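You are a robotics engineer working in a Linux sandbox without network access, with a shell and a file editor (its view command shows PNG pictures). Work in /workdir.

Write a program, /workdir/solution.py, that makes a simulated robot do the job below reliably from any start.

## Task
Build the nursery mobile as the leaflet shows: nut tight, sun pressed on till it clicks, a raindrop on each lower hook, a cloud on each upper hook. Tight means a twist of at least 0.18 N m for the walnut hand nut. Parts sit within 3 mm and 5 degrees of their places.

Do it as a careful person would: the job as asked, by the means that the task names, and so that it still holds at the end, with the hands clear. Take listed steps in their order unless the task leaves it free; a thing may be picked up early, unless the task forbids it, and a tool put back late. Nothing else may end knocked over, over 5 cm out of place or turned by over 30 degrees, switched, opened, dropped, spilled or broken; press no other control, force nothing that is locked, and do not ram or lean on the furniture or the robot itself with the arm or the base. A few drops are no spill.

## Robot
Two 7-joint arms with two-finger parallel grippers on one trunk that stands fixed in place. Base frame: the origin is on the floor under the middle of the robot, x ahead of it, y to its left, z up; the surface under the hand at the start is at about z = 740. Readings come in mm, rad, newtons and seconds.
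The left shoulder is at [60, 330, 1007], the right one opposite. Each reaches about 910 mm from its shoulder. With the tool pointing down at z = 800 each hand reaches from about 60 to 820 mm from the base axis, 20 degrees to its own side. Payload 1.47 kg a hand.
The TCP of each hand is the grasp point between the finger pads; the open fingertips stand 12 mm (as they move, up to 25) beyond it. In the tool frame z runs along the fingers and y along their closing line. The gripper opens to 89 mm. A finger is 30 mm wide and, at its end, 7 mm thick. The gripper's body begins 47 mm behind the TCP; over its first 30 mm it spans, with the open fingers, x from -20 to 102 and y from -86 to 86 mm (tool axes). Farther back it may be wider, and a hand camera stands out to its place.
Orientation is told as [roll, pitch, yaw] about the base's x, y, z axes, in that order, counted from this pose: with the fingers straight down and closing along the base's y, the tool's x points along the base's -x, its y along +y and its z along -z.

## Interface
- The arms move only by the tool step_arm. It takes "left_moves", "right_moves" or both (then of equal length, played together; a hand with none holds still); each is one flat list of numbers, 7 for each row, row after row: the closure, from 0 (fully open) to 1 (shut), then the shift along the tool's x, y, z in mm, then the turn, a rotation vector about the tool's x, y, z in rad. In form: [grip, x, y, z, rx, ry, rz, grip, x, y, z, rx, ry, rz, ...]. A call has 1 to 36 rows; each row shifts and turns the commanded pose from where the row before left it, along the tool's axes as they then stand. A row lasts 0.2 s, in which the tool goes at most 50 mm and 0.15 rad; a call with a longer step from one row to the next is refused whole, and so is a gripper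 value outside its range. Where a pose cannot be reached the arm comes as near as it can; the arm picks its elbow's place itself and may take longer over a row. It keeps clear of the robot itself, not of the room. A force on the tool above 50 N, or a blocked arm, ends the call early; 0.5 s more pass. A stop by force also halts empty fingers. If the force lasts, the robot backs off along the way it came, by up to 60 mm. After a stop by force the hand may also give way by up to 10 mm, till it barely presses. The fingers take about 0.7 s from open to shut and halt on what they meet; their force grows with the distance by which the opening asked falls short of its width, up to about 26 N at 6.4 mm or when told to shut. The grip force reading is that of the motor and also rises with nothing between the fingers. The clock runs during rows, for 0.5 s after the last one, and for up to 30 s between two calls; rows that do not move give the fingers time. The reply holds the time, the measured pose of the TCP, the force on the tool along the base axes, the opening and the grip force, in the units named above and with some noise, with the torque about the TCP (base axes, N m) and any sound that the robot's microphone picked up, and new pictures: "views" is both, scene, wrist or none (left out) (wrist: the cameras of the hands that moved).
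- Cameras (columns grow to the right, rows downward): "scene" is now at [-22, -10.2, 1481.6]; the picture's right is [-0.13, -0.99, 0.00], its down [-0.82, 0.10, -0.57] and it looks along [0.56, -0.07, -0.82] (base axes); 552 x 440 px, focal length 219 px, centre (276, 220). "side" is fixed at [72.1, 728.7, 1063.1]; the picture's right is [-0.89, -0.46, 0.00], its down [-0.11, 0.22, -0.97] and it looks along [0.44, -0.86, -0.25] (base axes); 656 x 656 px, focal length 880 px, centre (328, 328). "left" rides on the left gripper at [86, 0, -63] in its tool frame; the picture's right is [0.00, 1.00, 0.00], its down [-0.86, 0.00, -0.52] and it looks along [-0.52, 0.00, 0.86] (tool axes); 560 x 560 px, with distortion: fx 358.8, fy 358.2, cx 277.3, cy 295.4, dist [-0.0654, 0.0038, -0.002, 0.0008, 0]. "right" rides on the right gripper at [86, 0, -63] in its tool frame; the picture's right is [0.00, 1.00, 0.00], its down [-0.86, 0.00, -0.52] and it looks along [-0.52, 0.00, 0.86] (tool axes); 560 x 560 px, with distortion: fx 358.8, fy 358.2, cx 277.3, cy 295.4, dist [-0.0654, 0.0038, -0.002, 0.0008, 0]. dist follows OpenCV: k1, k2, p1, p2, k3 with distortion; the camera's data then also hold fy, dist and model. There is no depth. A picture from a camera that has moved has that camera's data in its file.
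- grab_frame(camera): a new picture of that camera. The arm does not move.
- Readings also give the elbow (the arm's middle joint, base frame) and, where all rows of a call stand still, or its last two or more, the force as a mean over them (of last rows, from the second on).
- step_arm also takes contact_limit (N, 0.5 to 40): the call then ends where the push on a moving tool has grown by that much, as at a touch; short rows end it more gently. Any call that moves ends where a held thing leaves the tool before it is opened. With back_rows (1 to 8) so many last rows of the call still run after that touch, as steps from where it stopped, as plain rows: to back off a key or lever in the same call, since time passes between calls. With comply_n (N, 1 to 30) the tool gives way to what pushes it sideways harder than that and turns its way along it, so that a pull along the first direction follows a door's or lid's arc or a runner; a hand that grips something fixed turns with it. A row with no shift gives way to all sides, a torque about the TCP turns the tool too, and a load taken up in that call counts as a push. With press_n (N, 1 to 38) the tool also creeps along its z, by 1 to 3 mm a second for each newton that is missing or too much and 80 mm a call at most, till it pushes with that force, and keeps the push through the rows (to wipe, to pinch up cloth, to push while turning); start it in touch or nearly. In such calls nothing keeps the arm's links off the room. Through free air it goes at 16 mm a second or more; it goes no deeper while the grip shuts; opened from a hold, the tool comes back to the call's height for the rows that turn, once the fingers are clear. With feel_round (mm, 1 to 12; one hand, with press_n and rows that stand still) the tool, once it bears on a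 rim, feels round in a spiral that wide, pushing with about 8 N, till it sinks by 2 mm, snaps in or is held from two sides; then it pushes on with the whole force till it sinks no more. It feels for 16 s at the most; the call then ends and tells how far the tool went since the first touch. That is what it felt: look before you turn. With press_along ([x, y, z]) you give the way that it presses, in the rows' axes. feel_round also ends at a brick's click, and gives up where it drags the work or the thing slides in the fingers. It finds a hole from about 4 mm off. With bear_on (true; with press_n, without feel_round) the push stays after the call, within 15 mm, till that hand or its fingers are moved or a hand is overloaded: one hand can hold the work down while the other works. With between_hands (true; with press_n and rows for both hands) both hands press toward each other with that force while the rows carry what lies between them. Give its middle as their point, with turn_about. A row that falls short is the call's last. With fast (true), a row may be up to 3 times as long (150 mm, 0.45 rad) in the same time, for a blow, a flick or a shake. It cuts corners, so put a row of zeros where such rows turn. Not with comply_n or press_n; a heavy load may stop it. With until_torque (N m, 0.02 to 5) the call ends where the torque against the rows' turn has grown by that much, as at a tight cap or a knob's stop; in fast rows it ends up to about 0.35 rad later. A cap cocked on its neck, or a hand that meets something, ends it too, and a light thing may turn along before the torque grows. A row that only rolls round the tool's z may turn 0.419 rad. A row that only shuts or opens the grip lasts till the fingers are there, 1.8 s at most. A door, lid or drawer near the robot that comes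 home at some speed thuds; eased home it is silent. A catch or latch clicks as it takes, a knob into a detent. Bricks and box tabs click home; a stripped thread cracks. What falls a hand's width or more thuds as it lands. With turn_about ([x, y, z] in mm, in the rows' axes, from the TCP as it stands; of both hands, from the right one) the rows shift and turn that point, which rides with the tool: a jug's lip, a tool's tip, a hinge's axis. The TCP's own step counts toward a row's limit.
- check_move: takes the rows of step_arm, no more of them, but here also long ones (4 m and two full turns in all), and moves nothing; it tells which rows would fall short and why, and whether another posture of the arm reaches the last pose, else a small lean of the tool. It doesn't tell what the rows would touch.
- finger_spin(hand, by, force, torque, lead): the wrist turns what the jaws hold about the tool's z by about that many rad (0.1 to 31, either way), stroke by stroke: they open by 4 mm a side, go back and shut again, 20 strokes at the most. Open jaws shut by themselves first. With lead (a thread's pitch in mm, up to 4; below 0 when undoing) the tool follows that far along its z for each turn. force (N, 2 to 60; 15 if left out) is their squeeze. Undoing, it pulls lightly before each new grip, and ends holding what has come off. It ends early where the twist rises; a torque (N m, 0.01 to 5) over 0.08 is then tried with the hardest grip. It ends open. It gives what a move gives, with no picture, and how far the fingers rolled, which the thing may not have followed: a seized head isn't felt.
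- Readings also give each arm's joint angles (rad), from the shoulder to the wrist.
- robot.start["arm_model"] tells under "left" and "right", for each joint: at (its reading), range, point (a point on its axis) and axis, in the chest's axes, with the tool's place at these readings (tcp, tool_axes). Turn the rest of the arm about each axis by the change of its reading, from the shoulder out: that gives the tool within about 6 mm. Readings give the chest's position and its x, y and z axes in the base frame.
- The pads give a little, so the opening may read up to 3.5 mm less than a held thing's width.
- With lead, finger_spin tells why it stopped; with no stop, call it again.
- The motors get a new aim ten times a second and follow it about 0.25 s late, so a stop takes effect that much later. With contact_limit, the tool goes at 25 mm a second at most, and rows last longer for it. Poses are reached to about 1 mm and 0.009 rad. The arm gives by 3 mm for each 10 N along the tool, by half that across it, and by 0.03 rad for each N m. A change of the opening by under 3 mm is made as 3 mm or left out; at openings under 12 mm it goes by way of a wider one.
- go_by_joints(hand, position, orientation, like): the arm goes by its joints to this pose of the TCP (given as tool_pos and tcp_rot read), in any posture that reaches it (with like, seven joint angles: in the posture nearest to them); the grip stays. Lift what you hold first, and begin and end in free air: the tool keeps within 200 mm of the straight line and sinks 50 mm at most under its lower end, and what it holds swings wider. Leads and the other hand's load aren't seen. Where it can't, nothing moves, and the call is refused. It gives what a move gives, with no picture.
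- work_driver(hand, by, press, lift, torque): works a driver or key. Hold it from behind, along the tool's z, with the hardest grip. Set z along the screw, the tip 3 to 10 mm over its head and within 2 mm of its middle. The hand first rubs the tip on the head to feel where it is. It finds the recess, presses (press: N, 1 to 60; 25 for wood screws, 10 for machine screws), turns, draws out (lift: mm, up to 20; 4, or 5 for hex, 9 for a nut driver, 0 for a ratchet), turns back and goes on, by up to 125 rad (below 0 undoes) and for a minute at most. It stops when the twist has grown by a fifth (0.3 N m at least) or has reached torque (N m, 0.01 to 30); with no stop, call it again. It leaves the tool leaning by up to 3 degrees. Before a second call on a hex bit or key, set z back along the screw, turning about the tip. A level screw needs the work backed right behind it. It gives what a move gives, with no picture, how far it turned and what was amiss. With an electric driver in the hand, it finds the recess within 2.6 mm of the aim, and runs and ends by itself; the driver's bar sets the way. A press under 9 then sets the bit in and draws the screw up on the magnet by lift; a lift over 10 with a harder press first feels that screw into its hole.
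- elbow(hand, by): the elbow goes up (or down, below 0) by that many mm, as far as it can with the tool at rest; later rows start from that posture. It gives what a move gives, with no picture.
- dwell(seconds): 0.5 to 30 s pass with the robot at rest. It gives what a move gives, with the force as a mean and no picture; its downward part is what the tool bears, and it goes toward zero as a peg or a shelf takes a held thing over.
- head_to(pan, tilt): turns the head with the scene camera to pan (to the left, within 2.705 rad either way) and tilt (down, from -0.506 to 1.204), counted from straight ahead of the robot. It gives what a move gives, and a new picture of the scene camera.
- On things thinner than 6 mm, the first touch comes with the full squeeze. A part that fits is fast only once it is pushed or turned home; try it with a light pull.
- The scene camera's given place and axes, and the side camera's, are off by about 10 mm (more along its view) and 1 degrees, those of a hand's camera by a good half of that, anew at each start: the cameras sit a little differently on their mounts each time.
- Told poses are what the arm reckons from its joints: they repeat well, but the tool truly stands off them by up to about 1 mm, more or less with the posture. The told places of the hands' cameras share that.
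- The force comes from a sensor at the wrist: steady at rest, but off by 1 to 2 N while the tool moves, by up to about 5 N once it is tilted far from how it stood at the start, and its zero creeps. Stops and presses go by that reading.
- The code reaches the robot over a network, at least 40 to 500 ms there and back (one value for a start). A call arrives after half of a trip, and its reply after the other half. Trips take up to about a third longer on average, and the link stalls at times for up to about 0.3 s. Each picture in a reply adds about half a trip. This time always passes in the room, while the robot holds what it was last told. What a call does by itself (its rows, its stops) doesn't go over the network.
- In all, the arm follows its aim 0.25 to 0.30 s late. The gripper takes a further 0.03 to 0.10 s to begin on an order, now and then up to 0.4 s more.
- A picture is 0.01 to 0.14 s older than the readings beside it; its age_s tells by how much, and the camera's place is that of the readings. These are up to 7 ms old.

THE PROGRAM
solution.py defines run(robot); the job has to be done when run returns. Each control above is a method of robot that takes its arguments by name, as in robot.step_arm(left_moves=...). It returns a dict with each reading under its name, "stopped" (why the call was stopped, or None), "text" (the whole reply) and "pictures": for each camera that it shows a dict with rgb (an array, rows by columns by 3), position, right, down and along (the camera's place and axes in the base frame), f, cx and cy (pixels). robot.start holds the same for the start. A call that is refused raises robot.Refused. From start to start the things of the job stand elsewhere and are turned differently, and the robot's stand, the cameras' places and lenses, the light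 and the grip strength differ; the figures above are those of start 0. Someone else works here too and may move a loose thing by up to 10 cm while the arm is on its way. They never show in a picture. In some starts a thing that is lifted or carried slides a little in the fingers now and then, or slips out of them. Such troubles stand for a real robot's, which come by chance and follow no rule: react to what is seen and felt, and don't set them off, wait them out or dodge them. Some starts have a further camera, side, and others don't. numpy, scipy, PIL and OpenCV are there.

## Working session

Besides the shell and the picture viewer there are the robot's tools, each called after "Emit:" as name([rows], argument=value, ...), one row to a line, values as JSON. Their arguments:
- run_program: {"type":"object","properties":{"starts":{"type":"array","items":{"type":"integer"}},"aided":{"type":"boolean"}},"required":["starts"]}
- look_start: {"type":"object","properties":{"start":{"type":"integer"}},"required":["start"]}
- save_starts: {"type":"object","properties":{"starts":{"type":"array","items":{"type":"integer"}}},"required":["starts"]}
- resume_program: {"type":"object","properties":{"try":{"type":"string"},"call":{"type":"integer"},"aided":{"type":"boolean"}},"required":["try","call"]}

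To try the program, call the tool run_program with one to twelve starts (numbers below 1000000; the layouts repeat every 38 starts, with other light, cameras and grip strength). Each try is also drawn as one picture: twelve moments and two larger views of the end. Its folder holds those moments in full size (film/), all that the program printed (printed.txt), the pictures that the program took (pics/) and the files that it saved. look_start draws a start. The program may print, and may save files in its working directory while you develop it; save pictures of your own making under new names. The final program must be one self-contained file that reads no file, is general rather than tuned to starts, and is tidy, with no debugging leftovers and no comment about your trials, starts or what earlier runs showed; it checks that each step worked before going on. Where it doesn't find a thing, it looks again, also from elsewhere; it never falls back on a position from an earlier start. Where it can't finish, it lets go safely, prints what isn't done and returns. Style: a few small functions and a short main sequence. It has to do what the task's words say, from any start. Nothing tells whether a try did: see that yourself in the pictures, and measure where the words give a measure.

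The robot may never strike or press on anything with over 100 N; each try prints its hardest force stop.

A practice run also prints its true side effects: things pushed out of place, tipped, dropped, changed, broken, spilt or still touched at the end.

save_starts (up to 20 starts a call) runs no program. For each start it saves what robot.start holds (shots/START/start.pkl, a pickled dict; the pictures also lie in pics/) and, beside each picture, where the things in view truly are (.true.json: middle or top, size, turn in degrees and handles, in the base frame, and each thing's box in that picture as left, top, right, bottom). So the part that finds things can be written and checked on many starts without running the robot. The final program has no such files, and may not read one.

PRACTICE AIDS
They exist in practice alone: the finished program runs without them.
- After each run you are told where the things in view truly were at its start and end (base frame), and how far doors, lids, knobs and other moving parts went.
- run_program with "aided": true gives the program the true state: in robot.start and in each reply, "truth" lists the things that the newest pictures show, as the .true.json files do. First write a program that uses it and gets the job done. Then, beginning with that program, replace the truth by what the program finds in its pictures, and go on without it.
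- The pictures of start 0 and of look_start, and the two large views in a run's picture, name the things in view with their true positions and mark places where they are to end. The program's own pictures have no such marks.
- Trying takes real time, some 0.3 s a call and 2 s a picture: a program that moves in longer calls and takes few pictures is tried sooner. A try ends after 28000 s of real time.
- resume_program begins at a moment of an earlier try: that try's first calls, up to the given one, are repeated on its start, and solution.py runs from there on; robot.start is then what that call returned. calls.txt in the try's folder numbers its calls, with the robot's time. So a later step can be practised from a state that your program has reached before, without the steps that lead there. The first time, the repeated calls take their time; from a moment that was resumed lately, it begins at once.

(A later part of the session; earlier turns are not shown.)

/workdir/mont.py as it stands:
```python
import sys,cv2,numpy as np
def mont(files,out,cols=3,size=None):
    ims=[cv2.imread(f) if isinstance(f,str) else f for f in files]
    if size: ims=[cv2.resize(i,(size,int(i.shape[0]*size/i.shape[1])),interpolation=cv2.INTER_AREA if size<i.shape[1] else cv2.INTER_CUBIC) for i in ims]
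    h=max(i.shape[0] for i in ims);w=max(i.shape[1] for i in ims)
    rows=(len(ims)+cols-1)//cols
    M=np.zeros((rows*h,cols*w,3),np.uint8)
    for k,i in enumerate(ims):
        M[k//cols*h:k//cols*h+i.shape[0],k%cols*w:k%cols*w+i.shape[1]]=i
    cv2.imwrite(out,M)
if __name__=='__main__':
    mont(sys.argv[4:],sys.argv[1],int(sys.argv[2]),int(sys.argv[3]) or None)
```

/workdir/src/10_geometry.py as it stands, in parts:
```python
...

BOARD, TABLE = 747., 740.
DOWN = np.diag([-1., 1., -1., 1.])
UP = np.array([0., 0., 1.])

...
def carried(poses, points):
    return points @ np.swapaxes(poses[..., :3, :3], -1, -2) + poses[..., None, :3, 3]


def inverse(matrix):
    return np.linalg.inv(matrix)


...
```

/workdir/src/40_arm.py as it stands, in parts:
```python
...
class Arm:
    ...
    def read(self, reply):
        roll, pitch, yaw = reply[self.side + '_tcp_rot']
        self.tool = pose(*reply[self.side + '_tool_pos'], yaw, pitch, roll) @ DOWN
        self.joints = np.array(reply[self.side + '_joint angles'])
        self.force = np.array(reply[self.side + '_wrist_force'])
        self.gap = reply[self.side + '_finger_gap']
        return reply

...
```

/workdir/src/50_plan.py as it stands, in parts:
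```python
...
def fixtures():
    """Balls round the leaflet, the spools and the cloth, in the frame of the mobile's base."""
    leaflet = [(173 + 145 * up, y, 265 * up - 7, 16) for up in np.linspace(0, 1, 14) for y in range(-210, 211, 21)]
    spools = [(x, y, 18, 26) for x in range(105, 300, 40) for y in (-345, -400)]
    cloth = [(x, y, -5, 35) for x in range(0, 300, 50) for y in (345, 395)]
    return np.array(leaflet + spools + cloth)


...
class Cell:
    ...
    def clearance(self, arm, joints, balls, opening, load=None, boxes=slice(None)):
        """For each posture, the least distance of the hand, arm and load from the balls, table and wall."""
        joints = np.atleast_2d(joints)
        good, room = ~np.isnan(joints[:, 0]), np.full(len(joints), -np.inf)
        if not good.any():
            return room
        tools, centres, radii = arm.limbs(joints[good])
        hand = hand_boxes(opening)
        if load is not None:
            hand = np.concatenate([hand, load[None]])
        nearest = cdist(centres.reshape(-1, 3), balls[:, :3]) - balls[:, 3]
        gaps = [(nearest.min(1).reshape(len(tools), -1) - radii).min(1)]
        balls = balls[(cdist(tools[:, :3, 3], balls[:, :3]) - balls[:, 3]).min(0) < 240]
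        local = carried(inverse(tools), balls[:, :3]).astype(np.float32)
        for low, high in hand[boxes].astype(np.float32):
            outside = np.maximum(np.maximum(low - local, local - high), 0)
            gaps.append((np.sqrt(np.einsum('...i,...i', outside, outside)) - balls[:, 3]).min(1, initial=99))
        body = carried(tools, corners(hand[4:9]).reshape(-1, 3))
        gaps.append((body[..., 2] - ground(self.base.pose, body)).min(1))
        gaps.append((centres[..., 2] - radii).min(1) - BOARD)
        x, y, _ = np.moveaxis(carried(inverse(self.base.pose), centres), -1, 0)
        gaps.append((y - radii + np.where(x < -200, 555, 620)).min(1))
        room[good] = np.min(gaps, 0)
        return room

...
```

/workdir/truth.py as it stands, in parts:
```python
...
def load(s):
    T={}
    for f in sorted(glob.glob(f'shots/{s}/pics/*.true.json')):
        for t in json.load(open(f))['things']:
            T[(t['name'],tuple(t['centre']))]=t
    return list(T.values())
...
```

Emit:
run_program(starts=[4,12,20,24,31,1,34], aided=true)

```text
start 4: the program ran to its end; ended at 122 s after 87 calls; force stops 0; side effects: none; picture: runs/021_start4/film.png
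truly, at the start (base frame, mm): mobile post middle [578.0, 99.0, 852.0], turned -91.0 degrees; teal felt ring middle [566.0, 240.0, 752.0], turned -91.0 degrees; large hook cross middle [385.0, 184.0, 756.0], turned -91.0 degrees; white spacer sleeve middle [642.0, 231.0, 769.0], turned -113.0 degrees; small hook cross middle [530.0, -210.0, 756.0], turned -91.0 degrees; red spacer ring middle [288.0, -44.0, 752.0], turned -100.0 degrees; blue felt raindrop middle [444.0, -135.0, 779.0], turned 21.0 degrees; white felt cloud middle [344.0, -75.0, 774.0], turned -122.0 degrees; blue felt raindrop middle [360.0, -344.0, 772.0], turned -171.0 degrees; white felt cloud middle [376.0, -211.0, 774.0], turned 93.0 degrees; blue felt raindrop middle [277.0, -164.0, 779.0], turned -56.0 degrees; white felt cloud middle [304.0, -344.0, 767.0], turned -147.0 degrees; blue felt raindrop middle [394.0, -118.0, 779.0], turned 101.0 degrees; white felt cloud middle [285.0, -250.0, 774.0], turned -132.0 degrees; walnut hand nut middle [463.0, -315.0, 752.0], turned 38.0 degrees; yellow felt sun middle [587.0, -121.0, 762.0], turned -91.0 degrees
truly, at the end (base frame, mm): mobile post middle [578.0, 99.0, 852.0], turned -91.0 degrees; teal felt ring middle [566.0, 240.0, 752.0], turned -91.0 degrees; large hook cross middle [385.0, 184.0, 756.0], turned -91.0 degrees; white spacer sleeve middle [642.0, 231.0, 769.0], turned -113.0 degrees; small hook cross middle [530.0, -210.0, 756.0], turned -91.0 degrees; red spacer ring middle [288.0, -44.0, 752.0], turned -100.0 degrees; blue felt raindrop middle [444.0, -135.0, 779.0], turned 21.0 degrees; white felt cloud middle [344.0, -75.0, 774.0], turned -122.0 degrees; blue felt raindrop middle [360.0, -344.0, 772.0], turned -171.0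 degrees; white felt cloud middle [376.0, -211.0, 774.0], turned 93.0 degrees; blue felt raindrop middle [277.0, -164.0, 779.0], turned -56.0 degrees; white felt cloud middle [304.0, -344.0, 767.0], turned -147.0 degrees; blue felt raindrop middle [394.0, -118.0, 779.0], turned 101.0 degrees; white felt cloud middle [285.0, -250.0, 774.0], turned -132.0 degrees; walnut hand nut middle [463.0, -315.0, 752.0], turned 38.0 degrees; yellow felt sun middle [587.0, -121.0, 762.0], turned -91.0 degrees
survey 38.51020860671997
all 113.35855531692505

start 12: the program ran to its end; ended at 145 s after 98 calls; force stops 0; side effects: none; picture: runs/021_start12/film.png
truly, at the start (base frame, mm): mobile post middle [578.0, 199.0, 852.0], turned -91.0 degrees; teal felt ring middle [566.0, 339.0, 752.0], turned -91.0 degrees; large hook cross middle [385.0, 284.0, 756.0], turned -91.0 degrees; white spacer sleeve middle [342.0, 157.0, 769.0], turned -117.0 degrees; small hook cross middle [530.0, -110.0, 756.0], turned -91.0 degrees; red spacer ring middle [442.0, -8.0, 752.0], turned 40.0 degrees; blue felt raindrop middle [293.0, 146.0, 779.0], turned -150.0 degrees; white felt cloud middle [369.0, -79.0, 774.0], turned 3.0 degrees; blue felt raindrop middle [344.0, 6.0, 779.0], turned -55.0 degrees; white felt cloud middle [443.0, -250.0, 748.0], turned 16.0 degrees; blue felt raindrop middle [513.0, -239.0, 772.0], turned -2.0 degrees; white felt cloud middle [353.0, 65.0, 774.0], turned 30.0 degrees; blue felt raindrop middle [349.0, -235.0, 772.0], turned 27.0 degrees; white felt cloud middle [413.0, -129.0, 774.0], turned -137.0 degrees; walnut hand nut middle [300.0, -44.0, 754.0], turned 21.0 degrees; yellow felt sun middle [573.0, 116.0, 762.0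], turned 65.0 degrees
truly, at the end (base frame, mm): mobile post middle [578.0, 199.0, 852.0], turned -91.0 degrees; teal felt ring middle [566.0, 339.0, 752.0], turned -91.0 degrees; large hook cross middle [385.0, 284.0, 756.0], turned -91.0 degrees; white spacer sleeve middle [342.0, 157.0, 769.0], turned -117.0 degrees; small hook cross middle [530.0, -110.0, 756.0], turned -91.0 degrees; red spacer ring middle [442.0, -8.0, 752.0], turned 40.0 degrees; blue felt raindrop middle [293.0, 146.0, 779.0], turned -150.0 degrees; white felt cloud middle [369.0, -79.0, 774.0], turned 3.0 degrees; blue felt raindrop middle [344.0, 6.0, 779.0], turned -55.0 degrees; white felt cloud middle [443.0, -250.0, 748.0], turned 16.0 degrees; blue felt raindrop middle [513.0, -239.0, 772.0], turned -2.0 degrees; white felt cloud middle [353.0, 65.0, 774.0], turned 30.0 degrees; blue felt raindrop middle [349.0, -235.0, 772.0], turned 27.0 degrees; white felt cloud middle [413.0, -129.0, 774.0], turned -137.0 degrees; walnut hand nut middle [300.0, -44.0, 754.0], turned 21.0 degrees; yellow felt sun middle [573.0, 116.0, 762.0], turned 65.0 degrees
survey 42.80939030647278
all 127.83229732513428

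start 20: the program ran to its end; ended at 145 s after 97 calls; force stops 0; side effects: none; picture: runs/021_start20/film.png
truly, at the start (base frame, mm): mobile post middle [728.0, 149.0, 852.0], turned -91.0 degrees; teal felt ring middle [716.0, 290.0, 752.0], turned -91.0 degrees; large hook cross middle [535.0, 234.0, 756.0], turned -91.0 degrees; white spacer sleeve middle [671.0, 223.0, 769.0], turned -81.0 degrees; small hook cross middle [680.0, -160.0, 756.0], turned -91.0 degrees; red spacer ring middle [512.0, 85.0, 752.0], turned 152.0 degrees; blue felt raindrop middle [443.0, -39.0, 779.0], turned -91.0 degrees; white felt cloud middle [507.0, -16.0, 774.0], turned -76.0 degrees; blue felt raindrop middle [450.0, 101.0, 779.0], turned -83.0 degrees; white felt cloud middle [514.0, -178.0, 774.0], turned 174.0 degrees; blue felt raindrop middle [579.0, -113.0, 779.0], turned 103.0 degrees; white felt cloud middle [503.0, -128.0, 774.0], turned 28.0 degrees; blue felt raindrop middle [459.0, -300.0, 748.0], turned -11.0 degrees; white felt cloud middle [589.0, -228.0, 774.0], turned -52.0 degrees; walnut hand nut middle [441.0, -102.0, 754.0], turned -147.0 degrees; yellow felt sun middle [728.0, 51.0, 762.0], turned 96.0 degrees
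truly, at the end (base frame, mm): mobile post middle [728.0, 149.0, 852.0], turned -91.0 degrees; teal felt ring middle [716.0, 290.0, 752.0], turned -91.0 degrees; large hook cross middle [535.0, 234.0, 756.0], turned -91.0 degrees; white spacer sleeve middle [671.0, 223.0, 769.0], turned -81.0 degrees; small hook cross middle [680.0, -160.0, 756.0], turned -91.0 degrees; red spacer ring middle [512.0, 85.0, 752.0], turned 152.0 degrees; blue felt raindrop middle [443.0, -39.0, 779.0], turned -91.0 degrees; white felt cloud middle [507.0, -16.0, 774.0], turned -76.0 degrees; blue felt raindrop middle [450.0, 101.0, 779.0], turned -83.0 degrees; white felt cloud middle [514.0, -178.0, 774.0], turned 174.0 degrees; blue felt raindrop middle [579.0, -113.0, 779.0], turned 103.0 degrees; white felt cloud middle [503.0, -128.0, 774.0], turned 28.0 degrees; blue felt raindrop middle [459.0, -300.0, 748.0], turned -11.0 degrees; white felt cloud middle [589.0, -228.0, 774.0], turned -52.0 degrees; walnut hand nut middle [441.0, -102.0, 754.0], turned -147.0 degrees; yellow felt sun middle [728.0, 51.0, 762.0], turned 96.0 degrees
survey 42.12018823623657
all 132.8254497051239

start 24: the program ran to its end; ended at 136 s after 80 calls; force stops 0; side effects: none; picture: runs/021_start24/film.png
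truly, at the start (base frame, mm): mobile post middle [578.0, 249.0, 852.0], turned -91.0 degrees; teal felt ring middle [566.0, 389.0, 752.0], turned -91.0 degrees; large hook cross middle [385.0, 334.0, 756.0], turned -91.0 degrees; white spacer sleeve middle [540.0, 332.0, 769.0], turned 110.0 degrees; small hook cross middle [535.0, -39.0, 756.0], turned 74.0 degrees; red spacer ring middle [322.0, 183.0, 752.0], turned 6.0 degrees; blue felt raindrop middle [299.0, -82.0, 779.0], turned -124.0 degrees; white felt cloud middle [361.0, 20.0, 774.0], turned 46.0 degrees; blue felt raindrop middle [335.0, -173.0, 772.0], turned 99.0 degrees; white felt cloud middle [298.0, -19.0, 774.0], turned -29.0 degrees; blue felt raindrop middle [412.0, -48.0, 779.0], turned -143.0 degrees; white felt cloud middle [484.0, -188.0, 767.0], turned -180.0 degrees; blue felt raindrop middle [289.0, -205.0, 748.0], turned 177.0 degrees; white felt cloud middle [409.0, -193.0, 751.0], turned 174.0 degrees; walnut hand nut middle [322.0, 81.0, 754.0], turned -26.0 degrees; yellow felt sun middle [574.0, 128.0, 762.0], turned 148.0 degrees
truly, at the end (base frame, mm): mobile post middle [578.0, 249.0, 852.0], turned -91.0 degrees; teal felt ring middle [566.0, 389.0, 752.0], turned -91.0 degrees; large hook cross middle [385.0, 334.0, 756.0], turned -91.0 degrees; white spacer sleeve middle [540.0, 332.0, 769.0], turned 110.0 degrees; small hook cross middle [535.0, -39.0, 756.0], turned 74.0 degrees; red spacer ring middle [322.0, 183.0, 752.0], turned 6.0 degrees; blue felt raindrop middle [299.0, -82.0, 779.0], turned -124.0 degrees; white felt cloud middle [361.0, 20.0, 774.0], turned 46.0 degrees; blue felt raindrop middle [335.0, -173.0, 772.0], turned 99.0 degrees; white felt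 cloud middle [298.0, -19.0, 774.0], turned -29.0 degrees; blue felt raindrop middle [412.0, -48.0, 779.0], turned -143.0 degrees; white felt cloud middle [484.0, -188.0, 767.0], turned -180.0 degrees; blue felt raindrop middle [289.0, -205.0, 748.0], turned 177.0 degrees; white felt cloud middle [409.0, -193.0, 751.0], turned 174.0 degrees; walnut hand nut middle [322.0, 81.0, 754.0], turned -26.0 degrees; yellow felt sun middle [574.0, 128.0, 762.0], turned 148.0 degrees
trouble (-120, 60) no free way for the right arm
trouble (-100, 230) no free way for the right arm
trouble (80, 230) no free way for the right arm
trouble (50, 40) no free way for the right arm
survey 25.735270500183105
trouble teal felt ring [566. 389. 752.] no free way for the right arm
trouble teal felt ring [566. 389. 752.] no free way for the right arm
trouble large hook cross [385. 334. 756.] no free way for the right arm
trouble large hook cross [385. 334. 756.] no free way for the right arm
trouble blue felt raindrop [ 289. -205.  748.] no free way for the right arm
all 110.09296011924744

start 31: the program ran to its end; ended at 152 s after 101 calls; force stops 0; side effects: none; picture: runs/021_start31/film.png
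truly, at the start (base frame, mm): mobile post middle [628.0, 49.0, 852.0], turned -91.0 degrees; teal felt ring middle [616.0, 189.0, 752.0], turned -91.0 degrees; large hook cross middle [435.0, 134.0, 756.0], turned -91.0 degrees; white spacer sleeve middle [565.0, 123.0, 769.0], turned -100.0 degrees; small hook cross middle [580.0, -260.0, 756.0], turned -91.0 degrees; red spacer ring middle [397.0, -255.0, 752.0], turned -141.0 degrees; blue felt raindrop middle [334.0, -198.0, 779.0], turned -146.0 degrees; white felt cloud middle [332.0, -318.0, 774.0], turned 70.0 degrees; blue felt raindrop middle [398.0, -89.0, 779.0], turned -97.0 degrees; white felt cloud middle [352.0, -391.0, 767.0], turned 151.0 degrees; blue felt raindrop middle [340.0, -255.0, 779.0], turned -91.0 degrees; white felt cloud middle [469.0, -166.0, 774.0], turned -20.0 degrees; blue felt raindrop middle [421.0, -403.0, 748.0], turned -180.0 degrees; white felt cloud middle [480.0, -270.0, 774.0], turned -41.0 degrees; walnut hand nut middle [615.0, 112.0, 754.0], turned 170.0 degrees; yellow felt sun middle [637.0, -171.0, 762.0], turned -91.0 degrees
truly, at the end (base frame, mm): mobile post middle [628.0, 49.0, 852.0], turned -91.0 degrees; teal felt ring middle [616.0, 189.0, 752.0], turned -91.0 degrees; large hook cross middle [435.0, 134.0, 756.0], turned -91.0 degrees; white spacer sleeve middle [565.0, 123.0, 769.0], turned -100.0 degrees; small hook cross middle [580.0, -260.0, 756.0], turned -91.0 degrees; red spacer ring middle [397.0, -255.0, 752.0], turned -141.0 degrees; blue felt raindrop middle [334.0, -198.0, 779.0], turned -146.0 degrees; white felt cloud middle [332.0, -318.0, 774.0], turned 70.0 degrees; blue felt raindrop middle [398.0, -89.0, 779.0], turned -97.0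 degrees; white felt cloud middle [352.0, -391.0, 767.0], turned 151.0 degrees; blue felt raindrop middle [340.0, -255.0, 779.0], turned -91.0 degrees; white felt cloud middle [469.0, -166.0, 774.0], turned -20.0 degrees; blue felt raindrop middle [421.0, -403.0, 748.0], turned -180.0 degrees; white felt cloud middle [480.0, -270.0, 774.0], turned -41.0 degrees; walnut hand nut middle [615.0, 112.0, 754.0], turned 170.0 degrees; yellow felt sun middle [637.0, -171.0, 762.0], turned -91.0 degrees
survey 40.16420078277588
all 134.74072313308716

start 1: the program ran to its end; ended at 131 s after 93 calls; force stops 0; side effects: none; picture: runs/021_start1/film.png
truly, at the start (base frame, mm): mobile post middle [528.0, 149.0, 852.0], turned -91.0 degrees; teal felt ring middle [516.0, 290.0, 752.0], turned -91.0 degrees; large hook cross middle [335.0, 234.0, 756.0], turned -91.0 degrees; white spacer sleeve middle [484.0, 214.0, 769.0], turned -1.0 degrees; small hook cross middle [480.0, -160.0, 756.0], turned -91.0 degrees; red spacer ring middle [298.0, 86.0, 752.0], turned -116.0 degrees; blue felt raindrop middle [371.0, -294.0, 772.0], turned -53.0 degrees; white felt cloud middle [449.0, -279.0, 771.0], turned -108.0 degrees; blue felt raindrop middle [289.0, -283.0, 772.0], turned 56.0 degrees; white felt cloud middle [368.0, -142.0, 774.0], turned -63.0 degrees; blue felt raindrop middle [261.0, -166.0, 779.0], turned -174.0 degrees; white felt cloud middle [294.0, -25.0, 774.0], turned -121.0 degrees; blue felt raindrop middle [222.0, -289.0, 772.0], turned -75.0 degrees; white felt cloud middle [369.0, -75.0, 774.0], turned 176.0 degrees; walnut hand nut middle [231.0, -67.0, 754.0], turned 43.0 degrees; yellow felt sun middle [537.0, -71.0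, 762.0], turned -91.0 degrees
truly, at the end (base frame, mm): mobile post middle [528.0, 149.0, 852.0], turned -91.0 degrees; teal felt ring middle [516.0, 290.0, 752.0], turned -91.0 degrees; large hook cross middle [335.0, 234.0, 756.0], turned -91.0 degrees; white spacer sleeve middle [484.0, 214.0, 769.0], turned -1.0 degrees; small hook cross middle [480.0, -160.0, 756.0], turned -91.0 degrees; red spacer ring middle [298.0, 86.0, 752.0], turned -116.0 degrees; blue felt raindrop middle [371.0, -294.0, 772.0], turned -53.0 degrees; white felt cloud middle [449.0, -279.0, 771.0], turned -108.0 degrees; blue felt raindrop middle [289.0, -283.0, 772.0], turned 56.0 degrees; white felt cloud middle [368.0, -142.0, 774.0], turned -63.0 degrees; blue felt raindrop middle [261.0, -166.0, 779.0], turned -174.0 degrees; white felt cloud middle [294.0, -25.0, 774.0], turned -121.0 degrees; blue felt raindrop middle [222.0, -289.0, 772.0], turned -75.0 degrees; white felt cloud middle [369.0, -75.0, 774.0], turned 176.0 degrees; walnut hand nut middle [231.0, -67.0, 754.0], turned 43.0 degrees; yellow felt sun middle [537.0, -71.0, 762.0], turned -91.0 degrees
survey 38.79271650314331
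all 119.03228855133057

start 34: the program ran to its end; ended at 155 s after 104 calls; force stops 0; side effects: none; picture: runs/021_start34/film.png
truly, at the start (base frame, mm): mobile post middle [578.0, 99.0, 852.0], turned -91.0 degrees; teal felt ring middle [547.0, 191.0, 752.0], turned -87.0 degrees; large hook cross middle [385.0, 184.0, 756.0], turned -91.0 degrees; white spacer sleeve middle [639.0, 228.0, 769.0], turned 19.0 degrees; small hook cross middle [530.0, -210.0, 756.0], turned -91.0 degrees; red spacer ring middle [349.0, -67.0, 752.0], turned -167.0 degrees; blue felt raindrop middle [415.0, -136.0, 779.0], turned -18.0 degrees; white felt cloud middle [467.0, -103.0, 774.0], turned 178.0 degrees; blue felt raindrop middle [384.0, -352.0, 751.0], turned 6.0 degrees; white felt cloud middle [305.0, -347.0, 751.0], turned 176.0 degrees; blue felt raindrop middle [434.0, -320.0, 772.0], turned 76.0 degrees; white felt cloud middle [363.0, -214.0, 774.0], turned 177.0 degrees; blue felt raindrop middle [314.0, -262.0, 779.0], turned -101.0 degrees; white felt cloud middle [416.0, -255.0, 774.0], turned -91.0 degrees; walnut hand nut middle [298.0, -154.0, 754.0], turned 71.0 degrees; yellow felt sun middle [587.0, -121.0, 762.0], turned -91.0 degrees
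truly, at the end (base frame, mm): mobile post middle [578.0, 99.0, 852.0], turned -91.0 degrees; teal felt ring middle [547.0, 191.0, 752.0], turned -87.0 degrees; large hook cross middle [385.0, 184.0, 756.0], turned -91.0 degrees; white spacer sleeve middle [639.0, 228.0, 769.0], turned 19.0 degrees; small hook cross middle [530.0, -210.0, 756.0], turned -91.0 degrees; red spacer ring middle [349.0, -67.0, 752.0], turned -167.0 degrees; blue felt raindrop middle [415.0, -136.0, 779.0], turned -18.0 degrees; white felt cloud middle [467.0, -103.0, 774.0], turned 178.0 degrees; blue felt raindrop middle [384.0, -352.0, 751.0], turned 6.0 degrees; white felt cloud middle [305.0, -347.0, 751.0], turned 176.0 degrees; blue felt raindrop middle [434.0, -320.0, 772.0], turned 76.0 degrees; white felt cloud middle [363.0, -214.0, 774.0], turned 177.0 degrees; blue felt raindrop middle [314.0, -262.0, 779.0], turned -101.0 degrees; white felt cloud middle [416.0, -255.0, 774.0], turned -91.0 degrees; walnut hand nut middle [298.0, -154.0, 754.0], turned 71.0 degrees; yellow felt sun middle [587.0, -121.0, 762.0], turned -91.0 degrees
survey 40.53052282333374
all 144.10952186584473
```

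```bash
cd /workdir; ls -l --time-style=full-iso runs/021*/solution.py runs/021*/log.pkl | cut -c24-; df -h . | tail -1
```

```text
t 26363468 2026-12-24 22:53:47.795700604 +0000 runs/021_start1/log.pkl
t    19743 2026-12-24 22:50:55.871462560 +0000 runs/021_start1/solution.py
t 26363468 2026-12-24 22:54:02.427701139 +0000 runs/021_start12/log.pkl
t    19743 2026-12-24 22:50:58.188956112 +0000 runs/021_start12/solution.py
t 26363468 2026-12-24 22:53:21.655699649 +0000 runs/021_start20/log.pkl
t    19743 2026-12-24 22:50:12.295592117 +0000 runs/021_start20/solution.py
t 19773262 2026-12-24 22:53:04.575699024 +0000 runs/021_start24/log.pkl
t    19743 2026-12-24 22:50:11.169373744 +0000 runs/021_start24/solution.py
t 26363468 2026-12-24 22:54:07.039701307 +0000 runs/021_start31/log.pkl
t    19743 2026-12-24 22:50:57.487516153 +0000 runs/021_start31/solution.py
t 28246384 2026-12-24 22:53:36.875700205 +0000 runs/021_start34/log.pkl
t    19743 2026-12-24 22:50:14.526048494 +0000 runs/021_start34/solution.py
t 24480552 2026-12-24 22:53:03.987699003 +0000 runs/021_start4/log.pkl
t    19743 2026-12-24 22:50:15.398738732 +0000 runs/021_start4/solution.py
/dev/vda        252G  2.7G   79G   4% /
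```

```bash
cd /workdir; rm -rf runs/021*/pics runs/021*/film; python - <<'EOF'
import cv2,json,numpy as np,pickle
from mont import mont
D=pickle.load(open('runs/020_start19/log.pkl','rb'))
ims=[cv2.imread(f'shots/{s}/pics/000_scene.png')[200:440,372:552] for s in (20,27,36)]
ims=[cv2.resize(i,None,fx=2.5,fy=2.5) for i in ims]
ims.append(cv2.resize(D['log'][7]['pic']['rgb'][320:560,0:180,::-1],None,fx=2.5,fy=2.5))
mont(ims,'v/a.png',4)
EOF
```

```text
(no output)
```

View /workdir/v/a.png

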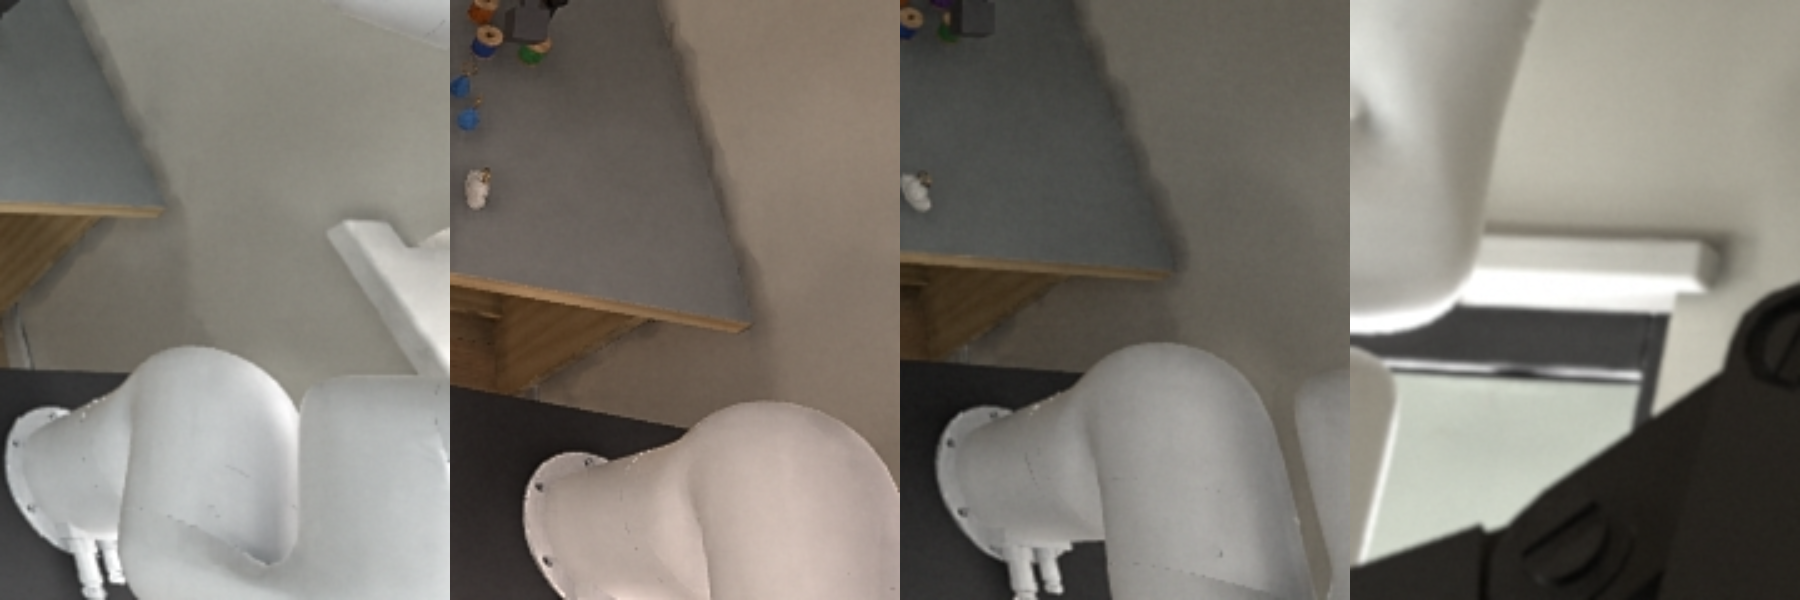

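```bash
cd /workdir; python - <<'EOF'
import json,numpy as np,pickle
from vis0 import View
c=json.load(open('shots/20/pics/000_scene.json')); 
def ray(c,u,v): return np.array(c['position']),(u-c['cx'])/c['f']*np.array(c['right'])+(v-c['cy'])/c['f']*np.array(c['down'])+np.array(c['along'])
print(c.keys())
o1,d1=ray(c,372+343/2.5,200+222/2.5); o1=o1-[610,42,0]
D=pickle.load(open('runs/020_start19/log.pkl','rb')); l=D['log'][7]
o2,d2=ray(l['pic'],(1710-1350)/2.5-6,320+285/2.5+4); o2=o2-[510,42,0]
t=np.linalg.lstsq(np.c_[d1,-d2],o2-o1,rcond=None)[0]; print(o1+t[0]*d1,o2+t[1]*d2)
o,d=ray(c,372+385/2.5,200+222/2.5); o=o-[610,42,0]; print(o+d*((o1+t[0]*d1)[2]-o[2])/d[2])
o,d=ray(c,372+162/2.5,200+208/2.5); o=o-[610,42,0]; print('table corner',o+d*(740-o[2])/d[2])
EOF
```

```text
dict_keys(['position', 'right', 'down', 'along', 'f', 'cx', 'cy', 'age_s'])
[-363.56 -606.11  968.2 ] [-357.79 -609.54  974.75]
[-362.46 -647.38  968.2 ]
table corner [-236.07 -606.57  740.  ]
```

```bash
cd /workdir; python - <<'EOF'
s=open('src/50_plan.py').read()
s=s.replace("""        x, y, _ = np.moveaxis(carried(inverse(self.base.pose), centres), -1, 0)
        gaps.append((y - radii + np.where(x < -200, 555, 620)).min(1))
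""","""        gaps.append((carried(inverse(self.base.pose), centres)[..., 1] - radii).min(1) - WALL)
""")
s=s.replace("""    return np.array(leaflet + spools + cloth)""","""    sill = [(x, WALL, 215, 35) for x in range(-800, -360, 40)]
    return np.array(leaflet + spools + cloth + sill)""").replace("the spools and the cloth","the spools, the cloth and the window sill")
open('src/50_plan.py','w').write(s)
s=open('src/10_geometry.py').read()
s=s.replace("BOARD, TABLE = 747., 740.\n","BOARD, TABLE = 747., 740.\nWALL = -625.\n")
open('src/10_geometry.py','w').write(s)
EOF
python - <<'EOF'
import pickle,cv2,glob,numpy as np
from mont import mont
ims=[]
for f in sorted(glob.glob('runs/02[01]*/log.pkl')):
    D=pickle.load(open(f,'rb'))
    for l in D['log']:
        if l['tag'] in('cal','survey'): continue
        if any(k in l['tag'] for k in('cloud','drop','sun','nut')):
            ims.append((l['tag'],f[9:16],cv2.resize(l['pic']['rgb'][150:320,192:362,::-1],(200,200),interpolation=cv2.INTER_CUBIC)))
ims.sort(key=lambda a:a[0])
print(len(ims))
sel=[a for a in ims if 'cloud' in a[0]][::1][:28]+[a for a in ims if 'drop' in a[0]][:20]+[a for a in ims if 'sun' in a[0]][:4]+[a for a in ims if 'nut' in a[0]][-4:]
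for t,f,im in sel: cv2.putText(im,f,(3,12),0,.4,(0,0,255),1)
mont([a[2] for a in sel],'v/a.png',8)
EOF
```

```text
69
```

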